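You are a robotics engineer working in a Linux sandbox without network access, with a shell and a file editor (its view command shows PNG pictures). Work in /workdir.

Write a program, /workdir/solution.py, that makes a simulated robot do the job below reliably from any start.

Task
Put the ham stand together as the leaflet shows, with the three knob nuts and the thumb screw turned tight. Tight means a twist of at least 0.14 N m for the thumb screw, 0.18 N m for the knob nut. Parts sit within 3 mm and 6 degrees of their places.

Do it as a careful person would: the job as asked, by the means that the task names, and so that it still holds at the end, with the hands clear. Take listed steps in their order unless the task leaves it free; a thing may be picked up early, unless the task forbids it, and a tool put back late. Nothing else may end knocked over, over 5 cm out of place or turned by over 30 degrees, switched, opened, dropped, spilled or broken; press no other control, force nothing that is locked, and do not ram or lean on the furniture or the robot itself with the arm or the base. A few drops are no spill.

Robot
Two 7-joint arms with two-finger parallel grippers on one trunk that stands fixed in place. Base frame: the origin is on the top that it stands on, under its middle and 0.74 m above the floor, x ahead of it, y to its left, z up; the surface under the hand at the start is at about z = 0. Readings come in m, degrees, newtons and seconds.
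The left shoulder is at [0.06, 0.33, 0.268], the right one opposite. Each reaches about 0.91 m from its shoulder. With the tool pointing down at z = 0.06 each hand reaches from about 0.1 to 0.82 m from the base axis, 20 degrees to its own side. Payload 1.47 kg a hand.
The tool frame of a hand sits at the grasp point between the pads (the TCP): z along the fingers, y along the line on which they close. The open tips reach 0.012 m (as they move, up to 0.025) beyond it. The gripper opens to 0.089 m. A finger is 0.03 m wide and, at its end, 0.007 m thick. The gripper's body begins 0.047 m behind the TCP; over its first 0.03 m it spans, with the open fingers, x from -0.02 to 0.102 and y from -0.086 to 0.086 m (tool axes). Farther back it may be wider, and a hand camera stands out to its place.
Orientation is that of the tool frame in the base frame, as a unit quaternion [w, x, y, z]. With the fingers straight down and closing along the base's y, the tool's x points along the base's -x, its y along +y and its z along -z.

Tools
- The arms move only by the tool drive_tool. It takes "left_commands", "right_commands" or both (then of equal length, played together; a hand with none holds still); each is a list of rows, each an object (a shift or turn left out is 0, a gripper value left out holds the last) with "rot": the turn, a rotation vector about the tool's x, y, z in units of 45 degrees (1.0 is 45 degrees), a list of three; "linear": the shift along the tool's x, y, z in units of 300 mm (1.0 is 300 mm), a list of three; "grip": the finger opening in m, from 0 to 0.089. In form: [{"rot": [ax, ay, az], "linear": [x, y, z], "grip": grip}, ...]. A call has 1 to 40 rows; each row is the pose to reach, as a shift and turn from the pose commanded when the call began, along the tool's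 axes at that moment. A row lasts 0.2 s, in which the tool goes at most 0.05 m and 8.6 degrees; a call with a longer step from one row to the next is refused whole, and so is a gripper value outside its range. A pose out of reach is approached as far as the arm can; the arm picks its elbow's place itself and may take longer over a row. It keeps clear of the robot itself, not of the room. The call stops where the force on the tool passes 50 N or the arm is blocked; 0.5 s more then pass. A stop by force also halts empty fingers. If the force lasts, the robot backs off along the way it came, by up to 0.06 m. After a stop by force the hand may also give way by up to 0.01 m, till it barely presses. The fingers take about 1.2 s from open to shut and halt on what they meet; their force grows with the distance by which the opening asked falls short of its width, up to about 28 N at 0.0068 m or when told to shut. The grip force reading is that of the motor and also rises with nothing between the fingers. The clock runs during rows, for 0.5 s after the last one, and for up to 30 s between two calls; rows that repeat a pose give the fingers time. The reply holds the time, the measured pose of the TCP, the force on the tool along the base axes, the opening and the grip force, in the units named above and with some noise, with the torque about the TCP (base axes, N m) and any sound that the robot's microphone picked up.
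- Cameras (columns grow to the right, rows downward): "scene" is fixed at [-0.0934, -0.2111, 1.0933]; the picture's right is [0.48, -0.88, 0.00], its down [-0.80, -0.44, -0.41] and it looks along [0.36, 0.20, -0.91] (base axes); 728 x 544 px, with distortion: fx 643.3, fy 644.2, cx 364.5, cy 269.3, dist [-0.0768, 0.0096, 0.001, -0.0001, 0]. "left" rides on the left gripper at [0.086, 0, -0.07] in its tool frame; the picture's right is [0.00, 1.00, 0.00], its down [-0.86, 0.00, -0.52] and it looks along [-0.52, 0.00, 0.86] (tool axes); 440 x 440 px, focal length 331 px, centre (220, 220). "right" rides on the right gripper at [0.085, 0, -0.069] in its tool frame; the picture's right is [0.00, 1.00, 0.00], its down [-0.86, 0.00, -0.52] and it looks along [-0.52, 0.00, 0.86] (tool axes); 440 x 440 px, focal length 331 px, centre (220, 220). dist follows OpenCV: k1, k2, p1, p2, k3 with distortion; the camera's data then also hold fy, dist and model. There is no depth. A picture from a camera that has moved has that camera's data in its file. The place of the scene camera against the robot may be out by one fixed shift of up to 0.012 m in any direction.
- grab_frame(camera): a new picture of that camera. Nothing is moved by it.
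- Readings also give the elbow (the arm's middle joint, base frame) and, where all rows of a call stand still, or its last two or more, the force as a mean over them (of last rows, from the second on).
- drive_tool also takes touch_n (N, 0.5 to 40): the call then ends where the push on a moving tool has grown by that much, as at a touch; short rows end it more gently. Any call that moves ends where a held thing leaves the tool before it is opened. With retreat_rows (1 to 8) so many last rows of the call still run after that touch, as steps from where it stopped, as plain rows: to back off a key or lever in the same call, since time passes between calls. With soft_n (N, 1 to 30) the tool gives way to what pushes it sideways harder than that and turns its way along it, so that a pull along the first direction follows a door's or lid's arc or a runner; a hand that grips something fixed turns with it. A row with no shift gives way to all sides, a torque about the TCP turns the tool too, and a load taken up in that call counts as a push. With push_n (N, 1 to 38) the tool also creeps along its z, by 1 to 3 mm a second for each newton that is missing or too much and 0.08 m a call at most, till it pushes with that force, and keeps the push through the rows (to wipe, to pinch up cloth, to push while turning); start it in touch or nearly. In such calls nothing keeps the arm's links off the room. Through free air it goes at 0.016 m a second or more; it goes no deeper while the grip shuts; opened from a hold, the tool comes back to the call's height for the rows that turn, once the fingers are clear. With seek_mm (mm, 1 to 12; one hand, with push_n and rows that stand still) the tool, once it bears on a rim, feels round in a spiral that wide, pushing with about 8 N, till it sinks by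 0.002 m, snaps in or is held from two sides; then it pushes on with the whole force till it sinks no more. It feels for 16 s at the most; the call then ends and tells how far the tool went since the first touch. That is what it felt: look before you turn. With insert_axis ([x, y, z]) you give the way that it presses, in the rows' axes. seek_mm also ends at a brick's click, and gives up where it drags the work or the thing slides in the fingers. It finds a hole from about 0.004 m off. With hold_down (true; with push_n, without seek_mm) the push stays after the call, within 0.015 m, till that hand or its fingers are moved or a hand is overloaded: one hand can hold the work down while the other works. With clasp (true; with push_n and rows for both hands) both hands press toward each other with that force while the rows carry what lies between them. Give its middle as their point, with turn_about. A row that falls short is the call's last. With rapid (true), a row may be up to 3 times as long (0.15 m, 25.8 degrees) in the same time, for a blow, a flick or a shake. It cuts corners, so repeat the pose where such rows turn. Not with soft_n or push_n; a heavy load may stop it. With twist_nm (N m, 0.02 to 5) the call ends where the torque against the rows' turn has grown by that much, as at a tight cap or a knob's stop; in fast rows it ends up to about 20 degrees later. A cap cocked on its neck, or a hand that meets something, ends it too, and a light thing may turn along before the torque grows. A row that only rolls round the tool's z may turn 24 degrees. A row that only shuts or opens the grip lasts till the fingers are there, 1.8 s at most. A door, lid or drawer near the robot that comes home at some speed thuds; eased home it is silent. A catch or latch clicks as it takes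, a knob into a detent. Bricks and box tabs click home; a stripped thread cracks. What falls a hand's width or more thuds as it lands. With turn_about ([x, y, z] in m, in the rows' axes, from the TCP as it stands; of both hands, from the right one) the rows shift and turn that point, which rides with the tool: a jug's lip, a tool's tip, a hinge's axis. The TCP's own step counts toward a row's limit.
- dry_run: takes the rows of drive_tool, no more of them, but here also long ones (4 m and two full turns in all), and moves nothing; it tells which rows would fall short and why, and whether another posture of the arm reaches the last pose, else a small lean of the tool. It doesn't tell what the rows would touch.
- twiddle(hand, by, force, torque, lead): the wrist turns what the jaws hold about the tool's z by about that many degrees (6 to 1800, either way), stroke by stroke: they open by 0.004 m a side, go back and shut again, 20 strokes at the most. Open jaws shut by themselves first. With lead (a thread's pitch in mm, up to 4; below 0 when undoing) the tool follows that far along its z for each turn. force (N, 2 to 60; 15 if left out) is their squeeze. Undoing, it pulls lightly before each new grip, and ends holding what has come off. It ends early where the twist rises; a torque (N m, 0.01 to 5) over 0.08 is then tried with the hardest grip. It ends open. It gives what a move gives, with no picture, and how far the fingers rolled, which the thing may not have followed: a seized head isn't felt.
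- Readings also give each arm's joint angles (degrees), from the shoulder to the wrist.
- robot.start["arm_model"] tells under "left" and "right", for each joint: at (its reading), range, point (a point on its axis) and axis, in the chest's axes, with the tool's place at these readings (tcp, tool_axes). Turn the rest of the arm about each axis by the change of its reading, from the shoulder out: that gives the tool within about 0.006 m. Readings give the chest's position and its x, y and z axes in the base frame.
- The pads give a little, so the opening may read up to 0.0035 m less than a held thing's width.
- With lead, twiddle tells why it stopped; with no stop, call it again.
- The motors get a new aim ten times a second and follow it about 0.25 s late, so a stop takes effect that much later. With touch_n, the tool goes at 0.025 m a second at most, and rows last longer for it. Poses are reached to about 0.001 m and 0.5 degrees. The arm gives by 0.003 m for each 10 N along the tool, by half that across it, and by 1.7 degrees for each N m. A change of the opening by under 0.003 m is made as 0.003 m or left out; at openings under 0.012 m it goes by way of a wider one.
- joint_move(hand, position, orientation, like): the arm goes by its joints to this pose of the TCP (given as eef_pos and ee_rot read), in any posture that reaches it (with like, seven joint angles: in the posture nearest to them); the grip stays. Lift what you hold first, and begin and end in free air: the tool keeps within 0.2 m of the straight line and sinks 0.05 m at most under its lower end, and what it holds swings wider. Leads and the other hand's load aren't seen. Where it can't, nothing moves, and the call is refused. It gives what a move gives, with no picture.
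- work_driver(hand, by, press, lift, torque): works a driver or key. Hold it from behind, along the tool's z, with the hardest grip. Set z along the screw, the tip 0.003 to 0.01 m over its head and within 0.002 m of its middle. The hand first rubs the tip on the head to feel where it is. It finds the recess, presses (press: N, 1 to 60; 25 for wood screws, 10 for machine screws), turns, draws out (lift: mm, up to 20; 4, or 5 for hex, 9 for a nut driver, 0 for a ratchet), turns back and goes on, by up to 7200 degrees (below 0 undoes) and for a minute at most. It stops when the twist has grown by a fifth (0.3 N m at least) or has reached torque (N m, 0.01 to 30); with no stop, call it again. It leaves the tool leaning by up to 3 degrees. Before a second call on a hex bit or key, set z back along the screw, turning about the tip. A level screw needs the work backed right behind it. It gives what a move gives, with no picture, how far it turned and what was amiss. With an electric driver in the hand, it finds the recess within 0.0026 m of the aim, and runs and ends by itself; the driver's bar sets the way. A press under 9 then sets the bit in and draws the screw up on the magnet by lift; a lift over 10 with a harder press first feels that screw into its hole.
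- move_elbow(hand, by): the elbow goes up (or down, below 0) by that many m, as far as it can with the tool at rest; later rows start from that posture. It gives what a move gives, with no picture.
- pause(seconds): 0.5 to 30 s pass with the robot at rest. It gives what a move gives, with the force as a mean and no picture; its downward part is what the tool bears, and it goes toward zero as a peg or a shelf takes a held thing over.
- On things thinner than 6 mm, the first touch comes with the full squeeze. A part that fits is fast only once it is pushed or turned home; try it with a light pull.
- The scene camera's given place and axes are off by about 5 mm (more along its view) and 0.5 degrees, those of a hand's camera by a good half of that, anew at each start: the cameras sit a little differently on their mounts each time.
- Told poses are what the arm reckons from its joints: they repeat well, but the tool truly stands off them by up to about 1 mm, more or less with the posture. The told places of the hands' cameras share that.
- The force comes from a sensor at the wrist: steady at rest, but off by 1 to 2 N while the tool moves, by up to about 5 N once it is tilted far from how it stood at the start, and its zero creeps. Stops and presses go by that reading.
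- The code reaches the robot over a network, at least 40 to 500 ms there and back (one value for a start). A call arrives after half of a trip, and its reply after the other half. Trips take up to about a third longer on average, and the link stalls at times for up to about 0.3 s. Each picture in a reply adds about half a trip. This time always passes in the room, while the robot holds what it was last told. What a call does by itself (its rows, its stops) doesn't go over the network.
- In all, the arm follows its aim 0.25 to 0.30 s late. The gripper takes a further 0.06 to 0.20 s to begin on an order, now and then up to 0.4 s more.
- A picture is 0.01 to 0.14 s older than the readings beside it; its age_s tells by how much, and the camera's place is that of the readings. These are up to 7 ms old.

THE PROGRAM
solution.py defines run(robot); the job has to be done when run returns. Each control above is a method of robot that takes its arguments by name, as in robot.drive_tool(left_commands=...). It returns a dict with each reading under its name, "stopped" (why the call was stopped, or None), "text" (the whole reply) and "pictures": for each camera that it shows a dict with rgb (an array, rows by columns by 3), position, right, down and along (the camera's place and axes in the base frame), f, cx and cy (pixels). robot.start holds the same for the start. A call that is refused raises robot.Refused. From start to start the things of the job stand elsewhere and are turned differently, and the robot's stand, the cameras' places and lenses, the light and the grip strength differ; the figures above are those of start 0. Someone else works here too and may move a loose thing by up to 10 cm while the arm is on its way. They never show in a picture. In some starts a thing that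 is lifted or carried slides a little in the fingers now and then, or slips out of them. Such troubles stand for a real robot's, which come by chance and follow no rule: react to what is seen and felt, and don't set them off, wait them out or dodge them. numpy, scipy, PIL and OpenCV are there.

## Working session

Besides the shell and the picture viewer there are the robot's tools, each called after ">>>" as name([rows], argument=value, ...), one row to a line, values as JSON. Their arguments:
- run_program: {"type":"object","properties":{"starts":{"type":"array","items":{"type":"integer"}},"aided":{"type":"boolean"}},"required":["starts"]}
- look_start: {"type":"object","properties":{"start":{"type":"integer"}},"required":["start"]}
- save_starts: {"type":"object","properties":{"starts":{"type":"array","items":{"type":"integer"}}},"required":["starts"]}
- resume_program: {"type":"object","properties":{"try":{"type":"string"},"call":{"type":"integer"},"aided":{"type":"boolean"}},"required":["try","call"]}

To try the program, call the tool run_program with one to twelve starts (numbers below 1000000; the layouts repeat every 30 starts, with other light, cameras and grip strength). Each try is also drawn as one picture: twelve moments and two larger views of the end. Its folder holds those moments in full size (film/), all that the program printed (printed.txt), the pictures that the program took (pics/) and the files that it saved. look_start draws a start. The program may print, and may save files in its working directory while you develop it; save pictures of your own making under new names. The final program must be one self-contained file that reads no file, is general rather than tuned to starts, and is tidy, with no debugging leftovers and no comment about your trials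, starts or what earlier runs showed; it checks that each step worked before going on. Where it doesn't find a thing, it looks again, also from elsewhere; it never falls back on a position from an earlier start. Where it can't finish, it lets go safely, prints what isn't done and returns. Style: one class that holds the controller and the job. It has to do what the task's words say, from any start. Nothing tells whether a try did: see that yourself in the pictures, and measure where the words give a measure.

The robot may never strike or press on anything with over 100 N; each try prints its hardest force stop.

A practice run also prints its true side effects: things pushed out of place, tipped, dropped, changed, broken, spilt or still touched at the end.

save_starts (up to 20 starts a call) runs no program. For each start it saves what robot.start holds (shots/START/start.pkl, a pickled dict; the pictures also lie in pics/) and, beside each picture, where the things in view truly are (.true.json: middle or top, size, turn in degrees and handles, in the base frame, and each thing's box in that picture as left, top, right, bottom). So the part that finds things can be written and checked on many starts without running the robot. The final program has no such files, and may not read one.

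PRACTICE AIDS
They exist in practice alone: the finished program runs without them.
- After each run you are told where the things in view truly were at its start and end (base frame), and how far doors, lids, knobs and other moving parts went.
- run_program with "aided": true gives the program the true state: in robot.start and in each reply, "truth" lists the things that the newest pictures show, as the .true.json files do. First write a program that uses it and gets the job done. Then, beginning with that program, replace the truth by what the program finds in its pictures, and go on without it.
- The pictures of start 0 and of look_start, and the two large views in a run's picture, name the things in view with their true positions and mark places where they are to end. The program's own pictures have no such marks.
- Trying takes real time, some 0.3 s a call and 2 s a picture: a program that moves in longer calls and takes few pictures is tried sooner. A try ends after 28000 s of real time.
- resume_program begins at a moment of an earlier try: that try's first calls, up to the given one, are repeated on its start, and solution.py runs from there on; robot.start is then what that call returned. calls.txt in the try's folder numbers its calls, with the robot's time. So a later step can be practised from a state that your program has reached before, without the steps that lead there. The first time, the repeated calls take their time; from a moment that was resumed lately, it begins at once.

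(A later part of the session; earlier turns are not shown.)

```bash
cd /workdir; sed -n 1200,1520p solution.py
```

```text
            calibrate(own, [board, *self.fixtures, *self.loose])
        for thing in [board, *self.fixtures, *self.loose]:
            fit = fitted(thing, views, self.things(), spread(3, 3, 1, 0.3, 0.3, 2))
            self.note(thing, settled(fit, self.things(thing), 0.003 if thing.kind in GRIPS else 1.0))
            thing.lost = False
        return len(self.loose) == len(wanted) and len(self.fixtures) == 3

    def racked(self, views):
        """The parts that stand in the rack, whichever way round it is."""
        ways = [[]]
        for rack, flip in itertools.product([thing for thing in self.fixtures if thing.kind == "rack"], (0, 180)):
            guesses = [thing_at(kind, rack.pose @ turn(z=flip) @ slot, sunk=0.03) for kind, slot in RACK.items()]
            fits = [fitted(guess, views, self.things(), spread(3, 3, 1, 0.5, 0.5, 2)) for guess in guesses]
            ways.append([fit for fit in fits if fit.support > 0.6])
        return max(ways, key=lambda fits: sum(fit.support for fit in fits))

    def sighted(self, thing, views, unsure, wider, pivot=None, doubt=0.6):
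        """The thing's pose in these views if they show it about where it should be, else None.

        A pose farther off, within wider, is believed only if its support is clearly better, and beyond doubt.
        """
        near, far = (fitted(thing, views, self.things(), one, pivot) for one in (unsure, wider))
        fit = far if far.support > max(near.support + 0.06, doubt) else near
        return fit.pose if fit.support > 0.5 and fit.length > 40 else None

    def resight(self, thing, views, unsure, wider):
        pose = self.sighted(thing, views, unsure, wider)
        if pose is None:
            thing.lost = True
            raise RuntimeError(f"the {thing.kind} is not where it was")
        self.note(thing, pose)

    def sight_turn(self, part, views, yaws):
        """Notes the part as turned by the one of these angles that fits the views best."""
        def support(pose):
            part.pose = pose
            return fitted(part, views, self.things(), spread(0.5, 0.5, 1, 0.3, 0.3, (yaws[1] - yaws[0]) / 3)).support

        part.pose = max([part.pose @ turn(z=yaw) for yaw in yaws], key=support)

    def sight_held(self, view):
        """Notes how the held part sits in the fingers. One that isn't seen there is put back where it came from."""
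        part, rider = self.held, view.riders[1]
        pivot = view.tool @ shift(*moved(inverse(part.grip.pose), part.grip.point))
        if part.kind in ("nut", "screw"):
            self.sight_turn(rider, [view], range(-15, 16, 3))
        pose = self.sighted(rider, [view], spread(0.7, 0.3, 0.4, 0.3, 0.5, 0.4), spread(4, 0.5, 4, 0.7, 7, 0.7), pivot, 0.75)
        if pose is None:
            self.put_back()
            raise RuntimeError(f"the {part.kind} is not seen in the fingers")
        rider.pose, part.grip.pose = pose, inverse(pose) @ view.tool
        part.pose = self.tool() @ inverse(part.grip.pose)

    def sight_seat(self, step, views):
        """Notes where the board is, and the part that takes this step's one."""
        board, bearer = self.mounted["board"], self.mounted[step.on]
        unsure = spread(1.5, 1.5, 0.2, 0.03, 0.03, 0.5)
        if fitted(board, views, self.things(), unsure).length > 250:
            self.resight(board, views, unsure, spread(8, 8, 0.2, 0.03, 0.03, 3))
        if bearer is not board:
            pose = self.sighted(bearer, views, spread(0.7, 0.7, 0.2, 0.5, 0.5, 2), spread(1.5, 1.5, 0.5, 1.5, 1.5, 5))
            bearer.pose = bearer.pose if pose is None else pose

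    def vantage(self, point, height, views=()):
        """A view down on a point from about this height, and from another side than these views; None if there is none."""
        poses = np.array([shift(*point) @ turn(z=yaw) @ DOWN @ shift(slant * height - 0.086, 0, 0.07 - height)
                          for yaw in range(0, 360, 20) for slant in (0.45, 0.8)])
        dislike = [3 * hidden(point[None] + (0, 0, 0.03), eye, self.things())[0]
                   + sum(4 * math.exp(-np.linalg.norm(eye - view.told[:3, 3]) / 0.08) for view in views)
                   for eye in (poses @ self.cameras[self.hand].mount)[:, :3, 3]]
        costs = {hand: self.access(hand, poses, self.balls(), self.things()) + dislike + (hand != self.hand)
                 for hand in ([self.hand] if self.held else HANDS)}
        hand = min(costs, key=lambda one: costs[one].min())
        if not np.isfinite(costs[hand].min()):
            return None
        self.take_turn(hand)
        self.travel(poses[costs[hand].argmin()], None if self.held else WIDEST)
        return self.look()

    def find(self, thing):
        """Finds a thing that isn't where it was: from round about that place, else by a new survey."""
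        spot, views = moved(thing.pose, thing.shape.middle) * (1, 1, 0), []
        along, guesses = (self.mounted.values(), None) if thing.kind == "board" else ([thing], [thing.pose])
        for height in (0.27, 0.42):
            for _ in range(3):
                views += filter(None, [self.vantage(spot, height + thing.shape.radius / 2, views)])
            found = views and searched(thing.kind, views, self.things(*along), self.outline, guesses)
            if found:
                self.note(thing, found.pose)
                thing.sunk *= math.dist(moved(thing.pose, thing.shape.middle)[:2], spot[:2]) < 0.01
                thing.lost = False
                return
        if self.held:
            self.put_back()
        self.survey()

    # ----------------------------------------------------------------------------------- planning

    def dare_more(self):
        self.balked, self.margin = [], max(self.margin - MARGIN, -2 * MARGIN)

    def at_a_loss(self, trouble):
        """Ends this go, and lets the next one plan with less caution."""
        self.dare_more()
        raise RuntimeError(trouble)

    def access(self, hand, poses, balls, things, back=0.0, rise=0.0):
        """What it costs a hand to work at each pose, with room to back off along the tool and to rise."""
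        costs, things = np.zeros(len(poses)), things + self.parked(hand)
        stops = [poses, *[shift(z=up) @ poses for up in np.arange(rise, 0.005, -0.02)],
                 *[poses @ shift(z=-behind) for behind in np.arange(back, 0.005, -0.03)]]
        for tools in stops:
            for pose in [pose for one, pose in self.balked if one == hand]:
                alike = np.einsum("nij,ij->n", tools[:, :3, :3], pose[:3, :3]) > 2.5
                costs[alike & (np.linalg.norm(tools[:, :3, 3] - pose[:3, 3], axis=1) < 0.025)] = np.inf
            live = np.isfinite(costs)
            if live.any():
                costs[live] = np.maximum(costs[live], effort(self.arms[hand], tools[live], balls, things, self.margin))
        return costs

    def handling(self, hand, part, place, grips, most_lean):
        """The cost of each grip on the part at each pose of a place, and the wrist's roll there."""
        tools = place.poses[:, None] @ np.array([grip.pose for grip in grips])
        widths = np.broadcast_to([grip.width for grip in grips], tools.shape[:2])
        costs, rolls = np.where(lean(tools) < most_lean, lean(tools) / 30, np.inf), np.zeros(tools.shape[:2])
        if place.watched is not None:
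            sights = inverse(tools @ self.cameras[hand].mount) @ place.watched
            costs[np.abs(sights[..., :2]).max(2) > 0.6 * sights[..., 2]] = np.inf
        for width in np.unique(widths[np.isfinite(costs)]):
            some, balls = np.isfinite(costs) & (widths == width), hand_balls(width, opening_for(width))
            costs[some] += self.access(hand, tools[some], balls, self.things(part), HOVER, place.rise)
            rolls[some] = postures(self.arms[hand], tools[some])[0][:, 6]
        return np.max([np.roll(costs, -k, 0) for k in range(place.stroke + 1)], 0), rolls

    def takings(self, hand, part, pose, place, most_lean):
        """The best grips with which a hand can take the part at a pose for this place, with their costs and rolls."""
        grips = [grip for grip in grips_of(part.kind) if abs((pose @ grip.pose)[2, 1]) < 0.7
                 and max(lean(pose @ grip.pose), lean(place.poses @ grip.pose).min()) < most_lean]
        if not grips:
            return []
        costs, rolls = self.handling(hand, part, destination([pose], part.sunk + LIFT), grips, most_lean)
        costs = costs[0] + [grip.dislike + 4 * abs((pose @ grip.pose)[2, 1]) for grip in grips]
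        costs += np.abs(rolls[0] - self.state[hand + "_joint angles"][6]) / 800 + 0.2 * (hand != self.hand)
        order = np.argsort(costs + [lean(place.poses @ grip.pose).min() / 30 for grip in grips])
        return [(grips[k], costs[k], rolls[0, k]) for k in order[:max(6, 600 // len(place.poses))] if np.isfinite(costs[k])]

    def plans(self, part, place, pose=None):
        """The ways to bring the part to a place with one grip, the best first: from a pose, or from where it is."""
        for most_lean in (8, 33, 70):
            found = []
            for hand in HANDS:
                if pose is None and part is self.held:
                    takings = [(part.grip, 0.0, self.reading("joint angles")[6])] * (hand == self.hand)
                else:
                    takings = self.takings(hand, part, part.pose if pose is None else pose, place, most_lean)
                if takings:
                    grips, first_costs, first_rolls = zip(*takings)
                    costs, rolls = self.handling(hand, part, place, grips, most_lean)
                    costs += first_costs + np.abs(rolls - first_rolls) / 800
                    found += [Record(cost=row.min(), hand=hand, grip=grips[row.argmin()], way=k, pose=place.poses[k])
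                              for k, row in enumerate(costs) if np.isfinite(row.min())]
            if found:
                return sorted(found, key=lambda plan: plan.cost)
        return []

    def free_spots(self, part, towards, reserved):
        """Spots of the table with room for the part, in easy reach of the shoulders nearest to it and to a point."""
        spots = np.array(list(itertools.product(np.arange(0.1, 0.7, 0.03), np.arange(-0.7, 0.7, 0.03), [0.0])))
        room = [cv2.pointPolygonTest(self.outline.astype(np.float32), (x, y), True) - 0.05 for x, y, _ in spots]
        room = np.min([room, *[box_distance(thing, spots) for thing in self.things(part) + reserved]], 0) - part.shape.radius
        costs = np.where(room > 0.012, 0.3 * np.exp(-np.abs(room) / 0.05), np.inf)
        for point in (part.pose[:3, 3], towards):
            shoulder = min((arm.shoulder for arm in self.arms.values()), key=lambda one: np.linalg.norm(one - point))
            costs += 9 * (np.linalg.norm(spots[:, :2] - shoulder[:2], axis=1) - 0.47) ** 2
            costs += 0.1 * np.linalg.norm(spots - point, axis=1)
        chosen = []
        while np.isfinite(costs.min()) and len(chosen) < 5:
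            chosen.append(spots[costs.argmin()])
            costs[np.linalg.norm(spots - chosen[-1], axis=1) < 0.08] = np.inf
        return chosen

    def layings(self, part, towards, *reserved):
        """Plans that set the part down on a free spot of the table, the more upright ones first."""
        spots = self.free_spots(part, towards, list(reserved))
        for rest in sorted(part.shape.rests + part.shape.brinks, key=lambda one: -one[2, 2]) if spots else ():
            ways = {tuple(np.round(way[2, :3], 2)): way for way in rest @ part.shape.twins}.values()
            poses = [shift(*spot) @ turn(z=yaw) @ way for spot in spots for yaw in range(0, 360, 30) for way in ways]
            yield from self.plans(part, destination(poses, LIFT))[:12:3]

    def detour(self, part, step):
        """A plan that sets the part down on the table where it can be gripped better; None if no hand can lift it."""
        second_best = None
        for plan in self.layings(part, self.seat(step)[:3, 3]):
            if self.plans(part, self.seats(step), plan.pose):
                return plan
            second_best = second_best or plan
        if second_best:
            self.dare_more()
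        return second_best

    def way_out(self, part):
        """The level shift, best across the part's narrow side, that gives it most room and brings it into easy reach."""
        def room(step):
            return min(depth_outside(thing.shape.planes, moved(inverse(thing.pose), points + step)).min()
                       for thing in self.things(part))

        def worth(step):
            spot = middle[:2] + step[:2]
            reach = min(abs(math.dist(spot, arm.shoulder[:2]) - 0.47) for arm in self.arms.values())
            edge = cv2.pointPolygonTest(self.outline.astype(np.float32), spot.tolist(), True) - part.shape.radius
            return min(room(step), 0.04) + min(edge, 0.05) - 0.3 * reach - 0.3 * np.ptp(points @ unit(step))

        middle, points = moved(part.pose, part.shape.middle), moved(part.pose, part.shape.edges[:, :3])
        points = points[points[:, 2] > points[:, 2].min() + 0.006]
        steps = [step for step in level(circle(140, sides=16), 0)
                 if min(room(share * step) for share in (0.25, 0.5, 0.75, 1)) > min(room(0.0), 0.0) - 0.002]
        if not steps:
            raise RuntimeError(f"the {part.kind} is hemmed in")
        return max(steps, key=worth)

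    def arc(self, step, seat, things):
        """The hand and the upright poses, in the tightening sense, with which the knob at this seat is best turned."""
        grip = GRIPS[step.kind][0]
        lowest = shift(*moved(seat, grip.point)) @ DOWN @ shift(z=0.0025 - finger_reach(grip.width))
        poses = np.array([swung(lowest, seat[:3, 3], -yaw) for yaw in np.arange(0, 360, NOTCH)])
        arcs = []
        for hand in HANDS:
            costs = self.access(hand, poses, hand_balls(grip.width, grip.width + 0.012), things, rise=LIFT)
            start, length = longest_run(np.where(costs < 1.2, costs, np.inf), 22)
            arcs.append((min(length, 13) + 4 * (hand == self.hand and length > 8), hand, np.roll(poses, -start, 0)[:length]))
        return max(arcs, key=lambda arc: arc[0])[1:]

    def in_way(self, pose):
        """The things that the board would meet on its way to this pose, and the parts that it would hem in."""
        def gap(thing, *poses):
            rim = np.vstack([moved(one, board.shape.edges[:, :3]) for one in poses])
            return depth_outside(thing.shape.planes, moved(inverse(thing.pose), rim)).min()

        board = self.mounted["board"]
        return [thing for thing in self.things(*self.mounted.values(), *self.aboard(self.loose))
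                if gap(thing, *between(board.pose, pose, 8)) < 0.008
                or (thing.kind in GRIPS and gap(thing, pose) < min(0.028, gap(thing, board.pose) - 0.005))]

    def workable(self, pose, stroke, cleared=()):
        """Whether, with the board at this pose, each knob that is left could be turned in strokes of so many degrees."""
        stand = {"board": thing_at("board", pose)}
        around = self.things(*self.mounted.values(), *self.aboard(self.loose), *self.parts("column"), *cleared)
        for step in STEPS:
            seat = stand[step.on].pose @ step.seat
            if step.twist and step.name not in self.done:
                if NOTCH * (len(self.arc(step, seat, [*around, *stand.values()])[1]) - 1) < stroke:
                    return False
            stand[step.name] = thing_at(step.kind, seat)
        return True

    def better_place(self):
        """The nearest pose along the board's own length where all knobs are well within reach; None if there is none."""
        for way in sorted(np.linspace(-0.2, 0.2, 41), key=abs):
            pose = self.mounted["board"].pose @ shift(way)
            blocking = self.in_way(pose)
            if all(thing.kind in GRIPS for thing in blocking):
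                if all(self.workable(pose @ shift(slack), 60, blocking) for slack in (0, -0.01, 0.01)):
                    return pose
        return None

    # ----------------------------------------------------------------------------------- handling

    def grasp(self, part, plan):
        """Closes the fingers on the part, looking at it from farther off and from just above its top on the way."""
        self.take_turn(plan.hand)
        grip, planned = plan.grip, part.pose @ plan.grip.pose
        depth = moved(part.pose, part.shape.corners)[:, 2].max() - (planned @ shift(z=finger_reach(grip.width)))[2, 3]
        near = np.clip((depth + 0.01) / -planned[2, 2], 0.035, 0.055)
        self.travel(planned @ shift(z=-HOVER), opening_for(grip.width))
        for unsure in (2.0, 1.0):
            self.resight(part, [self.look()], spread(unsure, unsure, 0.15, 0.1, 0.1, 1.5 * unsure), spread(5, 5, 3, 5, 5, 8))
            if apart(planned, part.pose @ grip.pose)[0] > 0.008:
                raise RuntimeError(f"the {part.kind} lies otherwise than was planned for")
            self.move(part.pose @ grip.pose @ shift(z=-near))
        if not self.feel(part.pose @ grip.pose, 6):
            self.fingers(max(0.0, grip.width - SQUEEZE))
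            if -0.005 < self.reading("width") - grip.width < 0.004:
                part.grip, part.home, self.held = squared_up(grip, inverse(part.pose) @ self.tool()), part.pose, part
                return
            self.fingers(opening_for(grip.width))
        part.lost = True
        self.balked.append((self.hand, planned))
        self.move(planned @ shift(z=-HOVER))
        raise RuntimeError(f"the fingers did not get hold of the {part.kind}")

    def pick(self, part, plan):
        """Grips the part and lifts it; out of a socket by feel."""
        self.grasp(part, plan)
        clear = shift(z=part.sunk + LIFT) @ self.tool()
        if part.sunk and self.feel(shift(z=part.sunk) @ self.tool(), 12):
            part.lost = True
            self.release()
            raise RuntimeError(f"the {part.kind} is stuck")
        self.move(clear, 0.015)

    def release(self):
        """Opens the fingers a little and draws the hand back."""
        part, self.held = self.held, None
        self.fingers(min(part.grip.width + 0.012, WIDEST))
        self.move(self.tool() @ shift(z=-HOVER), 0.02)

    def put_down(self, pose):
        """Sets the held part down on the table."""
        self.travel(shift(z=LIFT) @ pose @ self.held.grip.pose)
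        self.held.home, self.held.sunk = pose, 0.0
        self.sight_held(self.look())
        target = pose @ self.held.grip.pose
        self.move(shift(z=0.006) @ target)
        self.feel(shift(z=-0.006) @ target, 2.5, 0.001)
        self.release()

    def put_back(self):
        """Lowers the held part by touch to where it came from, and lets go. It has to be found anew."""
        part = self.held
        self.travel(shift(z=part.sunk + LIFT) @ part.home @ part.grip.pose)
        self.feel(shift(z=-0.003) @ part.home @ part.grip.pose, 3)
```

```bash
cd /workdir; sed -n 1520,1795p solution.py
```

```text
        self.feel(shift(z=-0.003) @ part.home @ part.grip.pose, 3)
        part.lost = True
        self.release()

    def drag(self, part):
        """Draws a part that no grip fits out of its corner, or tips it over, with the shut fingertips on its top."""
        step = self.way_out(part)
        top = shift(*moved(part.pose, part.shape.middle)[:2], moved(part.pose, part.shape.corners)[:, 2].max())
        poses = np.array([top @ turn(z=yaw) @ turn(y=slant) @ DOWN @ turn(z=roll) @ shift(z=-finger_reach(0.0))
                          for yaw in range(0, 360, 20) for slant in (0, 20, 35, 50) for roll in range(0, 360, 90)])
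        costs = {hand: lean(poses) / 30 + sum(self.access(hand, tools, hand_balls(0.0, 0.0), self.things(part), rise=LIFT)
                                              for tools in (poses, shift(*step) @ poses)) for hand in HANDS}
        hand = min(costs, key=lambda one: costs[one].min())
        if not np.isfinite(costs[hand].min()):
            raise RuntimeError(f"no hand can reach the {part.kind}")
        pose = poses[costs[hand].argmin()]
        self.take_turn(hand)
        self.travel(shift(z=0.02) @ pose, 0.0)
        part.lost = True
        self.feel(shift(z=0.004 - top[2, 3]) @ pose, 3)
        self.press(line(self.tool(), shift(*step) @ self.tool(), 0.005), 5)
        self.move(shift(*step) @ shift(z=LIFT) @ pose)

    def make_room(self):
        """If a knob would be out of easy reach, clears the way and slides the board by its long stud and its pin."""
        board = self.mounted["board"]
        pose = None if self.workable(board.pose, 45) else self.better_place()
        if pose is None:
            return
        for part in self.in_way(pose):
            plan = next(self.layings(part, part.pose[:3, 3], thing_at("board", pose)), None)
            self.pick(part, plan or self.at_a_loss(f"no hand can move the {part.kind} out of the board's way"))
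            self.put_down(plan.pose)
        plans = self.plans(board, destination([pose], 0.0)) or self.at_a_loss("no hand can slide the board")
        self.grasp(board, plans[0])
        self.drive(line(self.tool(), shift(*(pose - board.pose)[:3, 3]) @ self.tool(), 0.005), touch_n=25)
        self.release()
        self.resight(board, [self.look()], spread(2, 2, 0.2, 0.03, 0.03, 2), spread(5, 5, 0.2, 0.03, 0.03, 6))

    def above(self, step, part=None):
        """How far a part, the held one if none is named, is above this step's seat."""
        part = part or self.held
        return moved(inverse(self.seat(step)) @ part.pose, part.shape.middle)[2] - part.shape.middle[2]

    def set_in(self, step, way):
        """Brings the held part over its seat, lines it up by eye, and lowers it by touch."""
        def target(height):
            return shift(z=height) @ self.seats(step).poses[way] @ self.held.grip.pose

        views = []
        for height, lead in ((step.entry + LIFT, self.travel), (step.entry + 0.008, self.move)):
            lead(target(height))
            views.append(self.look())
            self.sight_held(views[-1])
            self.sight_seat(step, views)
        self.move(target(step.entry + 0.003))
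        for height, stride in ((step.entry - 0.005, 0.0012), (0.004, 0.005), (-0.004, 0.0012)):
            if height < self.above(step) and self.feel(target(height), 4 if step.twist else 6, stride):
                break
        enough = step.entry - 0.003 if step.twist else min(0.0025, step.entry / 4)
        if self.above(step) > enough:
            self.press([self.tool()] * 3, 10, seek_mm=3)
        if self.above(step) > enough:
            self.move(shift(z=step.entry + 0.02 - self.above(step)) @ self.tool())
            self.balked.append((self.hand, target(0.0)))
            raise RuntimeError(f"the {step.name} did not go in")
        if step.twist:
            self.drive([swung(self.tool(), self.held.pose[:3, 3], -yaw) for yaw in range(5, 31, 5)], push_n=3)

    # ------------------------------------------------------------------------------------ turning

    def strokes(self, arc, width):
        """Turns the knob on by quick strokes, most of a turn in all. Tells whether its twist rose."""
        marks = [*arc[:-1:3], arc[-1]]
        poses, openings = marks + marks[::-1], [width - SQUEEZE] * len(marks) + [width + 0.008] * len(marks)
        count = 40 // len(poses)
        return bool(self.drive(poses * count, openings * count, twist_nm=0.22))

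    def rewind(self, arc, width):
        self.fingers(width + 0.008)
        self.move(arc[0])

    def tighten(self, step, arc, width):
        """Turns the knob on in small steps, till it is well tight or the fingers slip. Tells the twist that it bore."""
        self.rewind(arc, width)
        idle, twists, most = self.reading("torque")[2], [0.0] * 3, 0.0
        self.fingers(width - SQUEEZE)
        for count in range(3 * min(len(arc) - 1, 8)):
            self.drive([self.tool() @ turn(z=NOTCH / 3)] * 2)
            twists.append(self.reading("torque")[2] - idle)
            twist = np.mean(twists[-3:])
            most = max(most, twist)
            if most > step.twist + 0.09 or (most > step.twist and twist < most - 0.06) or (count > 7 and max(twists) < 0.07):
                break
        return most

    def turn_home(self, step, arc, width):
        """Runs the knob down its thread till it proves tight in two grips. Tells whether it did, and then still holds it."""
        for left in range(math.ceil(1.3 * step.entry / PITCH), 0, -1):
            if self.strokes(arc, width) or left == 1:
                if self.tighten(step, arc, width) > step.twist and (twist := self.tighten(step, arc, width)) > step.twist:
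                    print(f"{step.name}: tightened with {twist:.2f} N m")
                    return True
                self.rewind(arc, width)
        return False

    def straighten(self, bearer):
        """Turns a part that the gripped screw has dragged along back to the middle of its play. Tells whether it is there."""
        for _ in range(5):
            views = [self.look()]
            self.sight_turn(bearer, views, range(-12, 13, 6))
            pose = self.sighted(bearer, views, spread(0.7, 0.7, 0.3, 0.5, 0.5, 3), spread(2, 2, 0.5, 1.5, 1.5, 5))
            if pose is None:
                break
            bearer.pose, off = pose, heading(inverse(self.mounted["board"].pose) @ pose)
            if abs(off) < 2:
                return True
            beyond = off - np.clip(off, -PLAY, PLAY)
            self.drive([self.tool() @ turn(z=roll) for roll in (*np.linspace(0, off + beyond, 8), off, off)])
        return False

    def screw_down(self, step):
        """Turns the knob of this step till it is tight, with the hand that has more room for it."""
        knob, width = self.mounted[step.name], GRIPS[step.kind][0].width
        hand, arc = self.arc(step, self.seat(step), self.things(knob))
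        if len(arc) < 5:
            self.at_a_loss(f"no hand has room to turn the {step.name}")
        self.take_turn(hand)
        self.travel(shift(z=LIFT) @ arc[0], width + 0.012)
        before = self.seat(step)
        self.sight_seat(step, [self.look()])
        arc = shift(*(self.seat(step) - before)[:3, 3]) @ arc
        self.move(shift(z=step.entry + 0.016) @ arc[0])
        self.feel(arc[0], 6)
        if apart(self.tool(), arc[0])[0] > 0.003:
            self.balked.append((hand, arc[0]))
            self.move(shift(z=LIFT) @ arc[0])
            raise RuntimeError(f"the fingers do not get down round the {step.name}")
        tight = self.turn_home(step, arc, width)
        self.assume(step, 0.0 if tight else step.entry / 3)
        square = tight and (step.on == "board" or self.straighten(self.mounted[step.on]))
        self.fingers(width + 0.012)
        self.move(shift(z=LIFT) @ self.tool(), 0.02)
        if not square:
            raise RuntimeError(f"the {step.on} does not stand square" if tight else f"the {step.name} does not get tight")

    # -------------------------------------------------------------------------------------- steps

    def enlist(self, step, part, height):
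        """Counts a loose part as this step's; a knob stands so high over its seat."""
        self.loose = [other for other in self.loose if other is not part]
        self.mounted[step.name], part.lost = part, False
        self.assume(step, height if step.twist else 0.0)

    def fetch(self, step):
        """Brings a part into this step's seat, or else to where it can be gripped better."""
        if not self.parts(step.kind):
            self.survey()
        parts = sorted(self.parts(step.kind), key=lambda one: math.dist(one.pose[:3, 3], self.seat(step)[:3, 3]))
        parts = [self.held] if self.held else self.aboard(parts) or parts
        if not parts:
            raise RuntimeError(f"no {step.kind} is to be seen")
        direct = [(plan, part) for part in parts for plan in self.plans(part, self.seats(step))[:1]]
        plan, part = min(direct, key=lambda pair: pair[0].cost) if direct else (self.detour(parts[0], step), parts[0])
        if not plan:
            if self.margin > -2 * MARGIN:
                self.at_a_loss(f"no grip fits the {part.kind}")
            if self.held:
                self.put_back()
            else:
                self.drag(part)
            self.margin = MARGIN
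            return
        if not self.held:
            self.pick(part, plan)
        if not direct:
            self.put_down(plan.pose)
            return
        self.set_in(step, plan.way)
        self.enlist(step, part, self.above(step))
        self.release()
        if not self.seated(step, [self.look()]):
            self.balked.append((plan.hand, plan.pose @ plan.grip.pose))
            raise RuntimeError(f"the {step.name} does not sit right")

    def sits(self, step, views, slack):
        """Whether these views show the step's part square to its seat, and at most so far above it."""
        self.sight_seat(step, views)
        part = self.mounted[step.name]
        if step.twist:
            self.sight_turn(part, views, range(0, 60, 12))
        pose = self.sighted(part, views, spread(0.7, 0.7, 1, 0.7, 0.7, 3), spread(3, 3, 5, 5, 5, 6))
        if pose is None:
            return False
        part.pose, off = pose, inverse(self.seat(step)) @ pose
        angle = apart(turn(z=heading(off)) if step.twist else EYE, off)[1]
        return math.hypot(*off[:2, 3]) < 0.0026 and -0.003 < off[2, 3] < slack and angle < 5

    def check(self, step, views, slack):
        """Looks from up to three sides till it is sure that the step's part sits right. Tells whether it does."""
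        least = 1 if step.twist and views else 2
        while not (len(views) >= least and self.sits(step, views, slack)):
            view = len(views) < 3 and self.vantage(self.seat(step)[:3, 3], 0.22, views)
            if not view:
                return False
            views.append(view)
        return True

    def seated(self, step, views):
        """Whether the step's part is in its seat, tight or not. If it isn't, it counts as loose and has to be found."""
        part = self.mounted[step.name]
        if self.check(step, views, step.entry + 0.002 if step.twist else 0.002):
            if not step.twist:
                part.pose = shift(z=-self.above(step, part)) @ part.pose
            return True
        del self.mounted[step.name]
        part.sunk, part.lost = step.entry, True
        self.loose.append(part)
        return False

    def get_ready(self, step):
        """Finds what has gone astray, which may have dropped into this step's seat, and makes room for the work."""
        if "board" not in self.mounted:
            self.unfold()
            self.survey()
        if self.held and self.held.kind != step.kind:
            self.put_back()
        if self.mounted["board"].lost:
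            self.find(self.mounted["board"])
        for part in self.parts(step.kind):
            if part.lost and step.name not in self.mounted and math.dist(part.pose[:2, 3], self.seat(step)[:2, 3]) < 0.03:
                self.enlist(step, part, 0.7 * step.entry)
        if step.name in self.mounted:
            self.seated(step, [])
        while lost := [part for part in self.loose if part.lost]:
            self.find(lost[0])
        if not self.held and "cradle block" not in self.mounted:
            self.make_room()

    def advance(self, step):
        """One go at a step, from however things stand. Tells whether the step is done."""
        self.get_ready(step)
        if step.name not in self.mounted:
            self.fetch(step)
        if step.name not in self.mounted:
            return False
        if step.twist:
            self.screw_down(step)
            if not self.check(step, [self.look()], 0.003):
                raise RuntimeError(f"the {step.name} is tight but not down on its seat")
        self.done.add(step.name)
        return True

    def mount(self, step):
        self.balked, self.margin = [], MARGIN
        for _ in range(TRIES):
            try:
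                if self.advance(step):
                    return True
            except (RuntimeError, self.robot.Refused) as trouble:
                print(f"{step.name}: {trouble}")
        return False

    def work(self):
        left = list(itertools.dropwhile(self.mount, STEPS))
        try:
            if self.held:
                self.put_back()
            self.park()
        except (RuntimeError, self.robot.Refused) as trouble:
            print(trouble)
        print("Not done: " + ", ".join(step.name for step in left) if left else "The ham stand is put together.")


def run(robot):
    HamStand(robot).work()
```

>>> run_program(starts=[380,381,382,383,384,385,386,387,388,389,394,396])

```text
start 380: the program ran to its end; ended at 1053 s after 426 calls; force stops 0; side effects: none; picture: runs/032_start380/film.png
truly, at the start (base frame, m): ham stand board middle [0.31, 0.163, 0.029], turned -89.0 degrees; column middle [0.294, 0.441, 0.043], turned 83.0 degrees; square arm middle [0.255, 0.525, 0.067], turned -90.0 degrees; hoop middle [0.34, 0.525, 0.063], turned -90.0 degrees; cradle block middle [0.275, -0.129, 0.01], turned 11.0 degrees; swivel cradle middle [0.447, -0.248, 0.031], turned -64.0 degrees; drip dish middle [0.558, -0.098, 0.012], turned -62.0 degrees; knob nut middle [0.462, 0.239, 0.01], turned 133.0 degrees; knob nut middle [0.432, 0.456, 0.01], turned -15.0 degrees; knob nut middle [0.13, 0.132, 0.01], turned -18.0 degrees; leaflet middle [0.644, 0.199, 0.133], turned -90.0 degrees
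truly, at the end (base frame, m): ham stand board middle [0.309, 0.163, 0.029], turned -89.0 degrees; column middle [0.305, 0.298, 0.068], turned 92.0 degrees; square arm middle [0.306, 0.298, 0.093], turned -178.0 degrees; hoop middle [0.305, 0.298, 0.187], turned -90.0 degrees; cradle block middle [0.311, 0.073, 0.036], turned -89.0 degrees; swivel cradle middle [0.313, 0.029, 0.059], turned -89.0 degrees; drip dish middle [0.308, 0.208, 0.032], turned -88.0 degrees; knob nut middle [0.365, 0.299, 0.04], turned 119.0 degrees; knob nut middle [0.31, 0.123, 0.055], turned -95.0 degrees; knob nut middle [0.245, 0.296, 0.04], turned -95.0 degrees; thumb screw middle [0.305, 0.298, 0.247], turned 43.0 degrees
first knob nut: tightened with 0.27 N m
second knob nut: tightened with 0.21 N m
third knob nut: tightened with 0.30 N m
thumb screw: tightened with 0.38 N m
The ham stand is put together.

start 381: the program ran to its end; ended at 1038 s after 425 calls; force stops 0; side effects: none; picture: runs/032_start381/film.png
truly, at the start (base frame, m): ham stand board middle [0.295, 0.05, 0.029], turned -90.0 degrees; column middle [0.26, 0.326, 0.043], turned -104.0 degrees; square arm middle [0.255, 0.425, 0.067], turned -90.0 degrees; hoop middle [0.34, 0.425, 0.063], turned -90.0 degrees; cradle block middle [0.332, -0.194, 0.01], turned -3.0 degrees; swivel cradle middle [0.329, -0.472, 0.031], turned -105.0 degrees; drip dish middle [0.6, -0.229, 0.012], turned -139.0 degrees; knob nut middle [0.371, 0.536, 0.01], turned -147.0 degrees; knob nut middle [0.152, 0.069, 0.01], turned -134.0 degrees; knob nut middle [0.417, 0.104, 0.01], turned 89.0 degrees; thumb screw middle [0.095, -0.108, 0.019], turned 7.0 degrees; leaflet middle [0.584, 0.119, 0.133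], turned -100.0 degrees
truly, at the end (base frame, m): ham stand board middle [0.294, 0.05, 0.029], turned -90.0 degrees; column middle [0.295, 0.185, 0.068], turned -91.0 degrees; square arm middle [0.295, 0.185, 0.093], turned -179.0 degrees; hoop middle [0.295, 0.184, 0.187], turned -91.0 degrees; cradle block middle [0.294, -0.039, 0.036], turned -90.0 degrees; swivel cradle middle [0.294, -0.083, 0.059], turned -91.0 degrees; drip dish middle [0.294, 0.096, 0.032], turned -90.0 degrees; knob nut middle [0.294, 0.01, 0.055], turned 97.0 degrees; knob nut middle [0.234, 0.186, 0.04], turned -108.0 degrees; knob nut middle [0.354, 0.185, 0.04], turned 74.0 degrees; thumb screw middle [0.295, 0.184, 0.247], turned 62.0 degrees
first knob nut: tightened with 0.30 N m
second knob nut: tightened with 0.29 N m
third knob nut: tightened with 0.33 N m
thumb screw: tightened with 0.36 N m
The ham stand is put together.

start 382: the program ran to its end; ended at 1137 s after 422 calls; force stops 0; side effects: none; picture: runs/032_start382/film.png
truly, at the start (base frame, m): ham stand board middle [0.252, 0.057, 0.029], turned 82.0 degrees; column middle [0.331, 0.326, 0.043], turned -93.0 degrees; square arm middle [0.255, 0.425, 0.067], turned -90.0 degrees; hoop middle [0.34, 0.425, 0.063], turned -90.0 degrees; cradle block middle [0.578, -0.224, 0.01], turned -18.0 degrees; swivel cradle middle [0.302, -0.213, 0.031], turned 112.0 degrees; drip dish middle [0.458, 0.071, 0.012], turned 150.0 degrees; knob nut middle [0.395, 0.236, 0.01], turned -86.0 degrees; knob nut middle [0.468, -0.031, 0.01], turned 62.0 degrees; knob nut middle [0.478, 0.236, 0.01], turned -115.0 degrees; thumb screw middle [0.1, -0.132, 0.019], turned 0.0 degrees; leaflet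 middle [0.646, 0.095, 0.133], turned -88.0 degrees
truly, at the end (base frame, m): ham stand board middle [0.246, 0.058, 0.029], turned 81.0 degrees; column middle [0.225, -0.076, 0.068], turned -100.0 degrees; hoop middle [0.226, -0.077, 0.187], turned -100.0 degrees; cradle block middle [0.261, 0.146, 0.036], turned 80.0 degrees; swivel cradle middle [0.269, 0.191, 0.059], turned 81.0 degrees; drip dish middle [0.238, 0.014, 0.032], turned 81.0 degrees; knob nut middle [0.253, 0.097, 0.055], turned -112.0 degrees; knob nut middle [0.165, -0.066, 0.04], turned -17.0 degrees; knob nut middle [0.283, -0.085, 0.04], turned 164.0 degrees; thumb screw middle [0.226, -0.077, 0.247], turned -10.0 degrees
first knob nut: tightened with 0.26 N m
second knob nut: tightened with 0.33 N m
third knob nut: tightened with 0.34 N m
thumb screw: tightened with 0.27 N m
The ham stand is put together.

start 383: the program ran to its end; ended at 1079 s after 423 calls; force stops 0; side effects: none; picture: runs/032_start383/film.png
truly, at the start (base frame, m): ham stand board middle [0.254, -0.092, 0.029], turned -97.0 degrees; column middle [0.07, 0.204, 0.043], turned -101.0 degrees; square arm middle [0.205, 0.275, 0.067], turned -90.0 degrees; hoop middle [0.29, 0.275, 0.063], turned -90.0 degrees; cradle block middle [0.211, -0.368, 0.01], turned -150.0 degrees; swivel cradle middle [0.301, -0.555, 0.031], turned 113.0 degrees; drip dish middle [0.401, -0.396, 0.012], turned 88.0 degrees; knob nut middle [0.453, 0.099, 0.01], turned 21.0 degrees; knob nut middle [0.397, 0.156, 0.01], turned 59.0 degrees; knob nut middle [0.097, -0.06, 0.01], turned -40.0 degrees; thumb screw middle [0.451, -0.231, 0.019], turned 43.0 degrees; leaflet middle [0.609, -0.128, 0.133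], turned -89.0 degrees
truly, at the end (base frame, m): ham stand board middle [0.253, -0.091, 0.029], turned -97.0 degrees; column middle [0.271, 0.042, 0.068], turned -97.0 degrees; square arm middle [0.271, 0.042, 0.093], turned -100.0 degrees; hoop middle [0.271, 0.042, 0.187], turned -99.0 degrees; cradle block middle [0.242, -0.181, 0.036], turned -97.0 degrees; swivel cradle middle [0.237, -0.225, 0.059], turned -97.0 degrees; drip dish middle [0.257, -0.046, 0.032], turned 83.0 degrees; knob nut middle [0.211, 0.051, 0.04], turned 52.0 degrees; knob nut middle [0.33, 0.035, 0.04], turned 29.0 degrees; knob nut middle [0.248, -0.131, 0.055], turned -27.0 degrees; thumb screw middle [0.271, 0.042, 0.247], turned 95.0 degrees
first knob nut: tightened with 0.22 N m
second knob nut: tightened with 0.30 N m
third knob nut: tightened with 0.21 N m
thumb screw: tightened with 0.31 N m
The ham stand is put together.

start 384: the program ran to its end; ended at 1126 s after 465 calls; force stops 0; side effects: none; picture: runs/032_start384/film.png
truly, at the start (base frame, m): ham stand board middle [0.295, 0.05, 0.029], turned -90.0 degrees; column middle [0.257, 0.331, 0.043], turned -119.0 degrees; square arm middle [0.255, 0.425, 0.067], turned -90.0 degrees; hoop middle [0.34, 0.425, 0.063], turned -90.0 degrees; cradle block middle [0.236, -0.23, 0.01], turned 172.0 degrees; swivel cradle middle [0.35, -0.401, 0.021], turned -149.0 degrees; drip dish middle [0.498, -0.275, 0.012], turned 115.0 degrees; knob nut middle [0.447, 0.207, 0.01], turned -52.0 degrees; knob nut middle [0.147, 0.005, 0.01], turned 147.0 degrees; thumb screw middle [0.435, -0.158, 0.019], turned -104.0 degrees; leaflet middle [0.639, 0.028, 0.133], turned -93.0 degrees
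truly, at the end (base frame, m): ham stand board middle [0.293, 0.051, 0.029], turned -91.0 degrees; column middle [0.294, 0.186, 0.068], turned -91.0 degrees; square arm middle [0.294, 0.187, 0.093], turned 179.0 degrees; hoop middle [0.294, 0.186, 0.187], turned -92.0 degrees; cradle block middle [0.291, -0.04, 0.036], turned -91.0 degrees; swivel cradle middle [0.291, -0.085, 0.059], turned -91.0 degrees; drip dish middle [0.294, 0.096, 0.032], turned 89.0 degrees; knob nut middle [0.292, 0.011, 0.055], turned -166.0 degrees; knob nut middle [0.235, 0.187, 0.04], turned -25.0 degrees; knob nut middle [0.355, 0.185, 0.04], turned 110.0 degrees; thumb screw middle [0.294, 0.186, 0.247], turned 177.0 degrees
first knob nut: tightened with 0.30 N m
second knob nut: tightened with 0.36 N m
third knob nut: tightened with 0.34 N m
thumb screw: the screw is not where it was
thumb screw: tightened with 0.26 N m
The ham stand is put together.

start 385: the program ran to its end; ended at 1122 s after 457 calls; force stops 0; side effects: none; picture: runs/032_start385/film.png
truly, at the start (base frame, m): ham stand board middle [0.258, 0.272, 0.029], turned -80.0 degrees; column middle [0.169, 0.54, 0.043], turned 96.0 degrees; square arm middle [0.255, 0.625, 0.067], turned -90.0 degrees; hoop middle [0.34, 0.625, 0.063], turned -90.0 degrees; cradle block middle [0.213, -0.033, 0.01], turned -10.0 degrees; drip dish middle [0.517, -0.101, 0.012], turned 174.0 degrees; knob nut middle [0.435, 0.434, 0.01], turned 16.0 degrees; knob nut middle [0.429, 0.1, 0.01], turned 41.0 degrees; knob nut middle [0.472, 0.167, 0.01], turned -142.0 degrees; thumb screw middle [0.105, -0.124, 0.019], turned -140.0 degrees; leaflet middle [0.637, 0.265, 0.133], turned -92.0 degrees
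truly, at the end (base frame, m): ham stand board middle [0.271, 0.153, 0.029], turned -80.0 degrees; column middle [0.247, 0.285, 0.068], turned 100.0 degrees; square arm middle [0.247, 0.285, 0.093], turned -80.0 degrees; hoop middle [0.247, 0.284, 0.187], turned -81.0 degrees; cradle block middle [0.287, 0.064, 0.036], turned -80.0 degrees; swivel cradle middle [0.295, 0.021, 0.059], turned 100.0 degrees; drip dish middle [0.262, 0.197, 0.032], turned -80.0 degrees; knob nut middle [0.278, 0.113, 0.055], turned -71.0 degrees; knob nut middle [0.187, 0.275, 0.04], turned 40.0 degrees; knob nut middle [0.305, 0.296, 0.04], turned -147.0 degrees; thumb screw middle [0.247, 0.284, 0.247], turned -68.0 degrees
first knob nut: tightened with 0.22 N m
second knob nut: tightened with 0.31 N m
third knob nut: tightened with 0.30 N m
square arm: the square arm did not go in
thumb screw: tightened with 0.44 N m
The ham stand is put together.

start 386: the program ran to its end; ended at 1299 s after 531 calls; force stops 0; side effects: none; picture: runs/032_start386/film.png
truly, at the start (base frame, m): ham stand board middle [0.245, 0.195, 0.029], turned 77.0 degrees; column middle [0.415, 0.645, 0.043], turned 109.0 degrees; square arm middle [0.255, 0.525, 0.067], turned -90.0 degrees; hoop middle [0.34, 0.525, 0.063], turned -90.0 degrees; cradle block middle [0.206, -0.095, 0.01], turned -2.0 degrees; swivel cradle middle [0.336, -0.304, 0.031], turned 48.0 degrees; drip dish middle [0.489, -0.182, 0.012], turned 174.0 degrees; knob nut middle [0.459, 0.293, 0.01], turned -151.0 degrees; knob nut middle [0.448, 0.076, 0.01], turned -97.0 degrees; knob nut middle [0.346, -0.076, 0.01], turned 120.0 degrees; thumb screw middle [0.175, -0.265, 0.019], turned 156.0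 degrees; leaflet middle [0.652, 0.15, 0.133], turned -92.0 degrees
truly, at the end (base frame, m): ham stand board middle [0.244, 0.195, 0.029], turned 77.0 degrees; column middle [0.214, 0.063, 0.068], turned 77.0 degrees; square arm middle [0.214, 0.063, 0.093], turned 165.0 degrees; hoop middle [0.214, 0.063, 0.187], turned -104.0 degrees; cradle block middle [0.265, 0.282, 0.036], turned 77.0 degrees; swivel cradle middle [0.275, 0.325, 0.059], turned 76.0 degrees; drip dish middle [0.232, 0.151, 0.032], turned 77.0 degrees; knob nut middle [0.253, 0.234, 0.055], turned -159.0 degrees; knob nut middle [0.154, 0.077, 0.04], turned -153.0 degrees; knob nut middle [0.271, 0.05, 0.04], turned -169.0 degrees; thumb screw middle [0.214, 0.063, 0.247], turned 161.0 degrees
first knob nut: tightened with 0.32 N m
second knob nut: tightened with 0.33 N m
third knob nut: tightened with 0.29 N m
swivel cradle: the right hand fell short of a pose: out of reach
thumb screw: tightened with 0.29 N m
drip dish: the drip dish does not sit right
drip dish: no grip fits the dish
drip dish: no grip fits the dish
drip dish: no grip fits the dish
drip dish: the fingers did not get hold of the dish
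The ham stand is put together.

start 387: the program ran to its end; ended at 1201 s after 487 calls; force stops 0; side effects: none; picture: runs/032_start387/film.png
truly, at the start (base frame, m): ham stand board middle [0.245, 0.2, 0.029], turned -90.0 degrees; column middle [0.417, 0.456, 0.043], turned 97.0 degrees; square arm middle [0.205, 0.575, 0.067], turned -90.0 degrees; hoop middle [0.29, 0.575, 0.063], turned -90.0 degrees; cradle block middle [0.198, -0.104, 0.01], turned -13.0 degrees; swivel cradle middle [0.284, -0.256, 0.031], turned 18.0 degrees; drip dish middle [0.43, 0.077, 0.012], turned -179.0 degrees; knob nut middle [0.457, 0.205, 0.01], turned 159.0 degrees; knob nut middle [0.331, -0.063, 0.01], turned -90.0 degrees; thumb screw middle [0.078, -0.212, 0.019], turned -14.0 degrees; leaflet middle [0.597, 0.168, 0.133], turned -88.0 degrees
truly, at the end (base frame, m): ham stand board middle [0.242, 0.131, 0.029], turned -90.0 degrees; column middle [0.244, 0.265, 0.068], turned 90.0 degrees; square arm middle [0.243, 0.265, 0.093], turned 180.0 degrees; hoop middle [0.244, 0.265, 0.187], turned -91.0 degrees; cradle block middle [0.241, 0.04, 0.036], turned -91.0 degrees; swivel cradle middle [0.241, -0.005, 0.059], turned 89.0 degrees; drip dish middle [0.242, 0.176, 0.032], turned -90.0 degrees; knob nut middle [0.241, 0.091, 0.055], turned -9.0 degrees; knob nut middle [0.303, 0.265, 0.04], turned -156.0 degrees; knob nut middle [0.183, 0.266, 0.04], turned -82.0 degrees; thumb screw middle [0.244, 0.265, 0.247], turned -16.0 degrees
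first knob nut: tightened with 0.31 N m
second knob nut: tightened with 0.29 N m
third knob nut: tightened with 0.30 N m
thumb screw: tightened with 0.31 N m
The ham stand is put together.

start 388: the program ran to its end; ended at 1421 s after 587 calls; force stops 0; side effects: none; picture: runs/032_start388/film.png
truly, at the start (base frame, m): ham stand board middle [0.416, 0.049, 0.029], turned 89.0 degrees; column middle [0.613, -0.209, 0.043], turned -146.0 degrees; square arm middle [0.445, -0.325, 0.067], turned 90.0 degrees; hoop middle [0.36, -0.325, 0.063], turned 90.0 degrees; cradle block middle [0.617, 0.281, 0.01], turned 47.0 degrees; swivel cradle middle [0.486, 0.54, 0.031], turned 64.0 degrees; drip dish middle [0.42, 0.322, 0.012], turned -128.0 degrees; knob nut middle [0.414, -0.208, 0.01], turned -126.0 degrees; knob nut middle [0.176, 0.301, 0.01], turned 40.0 degrees; knob nut middle [0.557, -0.05, 0.01], turned 81.0 degrees; thumb screw middle [0.225, 0.387, 0.019], turned 34.0 degrees; leaflet middle [0.184, -0.023, 0.133], turned 91.0 degrees
truly, at the end (base frame, m): ham stand board middle [0.413, 0.049, 0.029], turned 88.0 degrees; column middle [0.41, -0.085, 0.068], turned -92.0 degrees; square arm middle [0.41, -0.085, 0.093], turned 89.0 degrees; hoop middle [0.41, -0.085, 0.187], turned 88.0 degrees; cradle block middle [0.417, 0.138, 0.036], turned 88.0 degrees; swivel cradle middle [0.419, 0.183, 0.059], turned -92.0 degrees; drip dish middle [0.412, 0.004, 0.032], turned -92.0 degrees; knob nut middle [0.349, -0.084, 0.04], turned -111.0 degrees; knob nut middle [0.414, 0.089, 0.055], turned 177.0 degrees; knob nut middle [0.469, -0.088, 0.04], turned 132.0 degrees; thumb screw middle [0.41, -0.085, 0.247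], turned 87.0 degrees
first knob nut: tightened with 0.30 N m
second knob nut: tightened with 0.32 N m
third knob nut: the nut slipped out of the fingers
third knob nut: tightened with 0.35 N m
thumb screw: the screw is not where it was
thumb screw: no grip fits the screw
thumb screw: no grip fits the screw
thumb screw: the fingers did not get hold of the screw
thumb screw: the fingers did not get hold of the screw
thumb screw: the fingers did not get hold of the screw
thumb screw: no grip fits the screw
thumb screw: the fingers did not get hold of the screw
thumb screw: the fingers did not get hold of the screw
thumb screw: the fingers did not get hold of the screw
thumb screw: tightened with 0.29 N m
The ham stand is put together.

start 389: the program ran to its end; ended at 1068 s after 457 calls; force stops 0; side effects: none; picture: runs/032_start389/film.png
truly, at the start (base frame, m): ham stand board middle [0.218, 0.077, 0.029], turned -96.0 degrees; hoop middle [0.29, 0.475, 0.063], turned -90.0 degrees; cradle block middle [0.173, -0.202, 0.01], turned -176.0 degrees; swivel cradle middle [0.302, -0.386, 0.031], turned 81.0 degrees; drip dish middle [0.412, -0.147, 0.012], turned 145.0 degrees; knob nut middle [0.393, 0.303, 0.01], turned -75.0 degrees; knob nut middle [0.398, 0.404, 0.01], turned 137.0 degrees; knob nut middle [0.421, 0.011, 0.01], turned 4.0 degrees; thumb screw middle [0.016, -0.215, 0.019], turned -24.0 degrees; leaflet middle [0.608, 0.087, 0.133], turned -92.0 degrees
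truly, at the end (base frame, m): ham stand board middle [0.215, 0.077, 0.029], turned -96.0 degrees; column middle [0.23, 0.21, 0.068], turned -96.0 degrees; square arm middle [0.229, 0.211, 0.093], turned 175.0 degrees; hoop middle [0.23, 0.21, 0.187], turned -97.0 degrees; cradle block middle [0.206, -0.012, 0.036], turned -96.0 degrees; swivel cradle middle [0.202, -0.057, 0.059], turned 84.0 degrees; drip dish middle [0.22, 0.122, 0.032], turned -96.0 degrees; knob nut middle [0.211, 0.037, 0.055], turned -149.0 degrees; knob nut middle [0.288, 0.205, 0.04], turned 77.0 degrees; knob nut middle [0.169, 0.217, 0.04], turned -13.0 degrees; thumb screw middle [0.23, 0.21, 0.247], turned -156.0 degrees
column: the column is not where it was
first knob nut: tightened with 0.39 N m
second knob nut: tightened with 0.32 N m
third knob nut: tightened with 0.31 N m
thumb screw: tightened with 0.27 N m
The ham stand is put together.

start 394: the program ran to its end; ended at 1252 s after 503 calls; force stops 0; side effects: none; picture: runs/032_start394/film.png
truly, at the start (base frame, m): ham stand board middle [0.295, 0.1, 0.029], turned -90.0 degrees; column middle [0.442, 0.358, 0.043], turned 105.0 degrees; square arm middle [0.255, 0.475, 0.067], turned -90.0 degrees; hoop middle [0.34, 0.475, 0.063], turned -90.0 degrees; cradle block middle [0.314, -0.167, 0.01], turned 35.0 degrees; drip dish middle [0.454, -0.194, 0.012], turned 7.0 degrees; knob nut middle [0.148, 0.087, 0.01], turned 70.0 degrees; knob nut middle [0.438, 0.171, 0.01], turned 88.0 degrees; knob nut middle [0.413, 0.077, 0.01], turned -92.0 degrees; thumb screw middle [0.424, -0.349, 0.019], turned 58.0 degrees; leaflet middle [0.657, 0.09, 0.133], turned -93.0 degrees
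truly, at the end (base frame, m): ham stand board middle [0.294, 0.097, 0.029], turned -91.0 degrees; column middle [0.297, 0.231, 0.068], turned 89.0 degrees; square arm middle [0.297, 0.231, 0.093], turned 177.0 degrees; hoop middle [0.297, 0.231, 0.187], turned -92.0 degrees; cradle block middle [0.293, 0.007, 0.036], turned -90.0 degrees; swivel cradle middle [0.292, -0.038, 0.059], turned 90.0 degrees; drip dish middle [0.295, 0.142, 0.032], turned 90.0 degrees; knob nut middle [0.294, 0.057, 0.055], turned 15.0 degrees; knob nut middle [0.356, 0.231, 0.04], turned 71.0 degrees; knob nut middle [0.236, 0.232, 0.04], turned -96.0 degrees; thumb screw middle [0.297, 0.231, 0.247], turned 133.0 degrees
first knob nut: tightened with 0.42 N m
second knob nut: tightened with 0.35 N m
cradle block: the block slipped out of the fingers
third knob nut: tightened with 0.32 N m
thumb screw: tightened with 0.43 N m
The ham stand is put together.

start 396: the program ran to its end; ended at 1195 s after 494 calls; force stops 0; side effects: none; picture: runs/032_start396/film.png
truly, at the start (base frame, m): ham stand board middle [0.261, 0.279, 0.029], turned -91.0 degrees; column middle [0.439, 0.484, 0.043], turned -1.0 degrees; square arm middle [0.255, 0.625, 0.067], turned -90.0 degrees; hoop middle [0.34, 0.625, 0.063], turned -90.0 degrees; cradle block middle [0.41, -0.031, 0.01], turned -28.0 degrees; swivel cradle middle [0.06, 0.128, 0.031], turned -29.0 degrees; drip dish middle [0.117, -0.099, 0.012], turned 155.0 degrees; knob nut middle [0.412, 0.337, 0.01], turned -25.0 degrees; knob nut middle [0.397, 0.175, 0.01], turned -29.0 degrees; knob nut middle [0.404, 0.101, 0.01], turned 69.0 degrees; thumb screw middle [0.231, -0.053, 0.019], turned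 -178.0 degrees; leaflet middle [0.641, 0.297, 0.133], turned -89.0 degrees
truly, at the end (base frame, m): ham stand board middle [0.255, 0.158, 0.029], turned -91.0 degrees; column middle [0.258, 0.292, 0.068], turned -91.0 degrees; square arm middle [0.258, 0.293, 0.093], turned 180.0 degrees; hoop middle [0.258, 0.292, 0.187], turned -92.0 degrees; cradle block middle [0.253, 0.069, 0.036], turned -91.0 degrees; swivel cradle middle [0.252, 0.023, 0.059], turned -89.0 degrees; drip dish middle [0.257, 0.204, 0.032], turned 89.0 degrees; knob nut middle [0.254, 0.118, 0.055], turned -96.0 degrees; knob nut middle [0.318, 0.292, 0.04], turned -41.0 degrees; knob nut middle [0.198, 0.295, 0.04], turned 23.0 degrees; thumb screw middle [0.258, 0.292, 0.247], turned -16.0 degrees
column: the dish is not where it was
first knob nut: tightened with 0.35 N m
second knob nut: tightened with 0.35 N m
third knob nut: tightened with 0.30 N m
thumb screw: tightened with 0.33 N m
The ham stand is put together.
```

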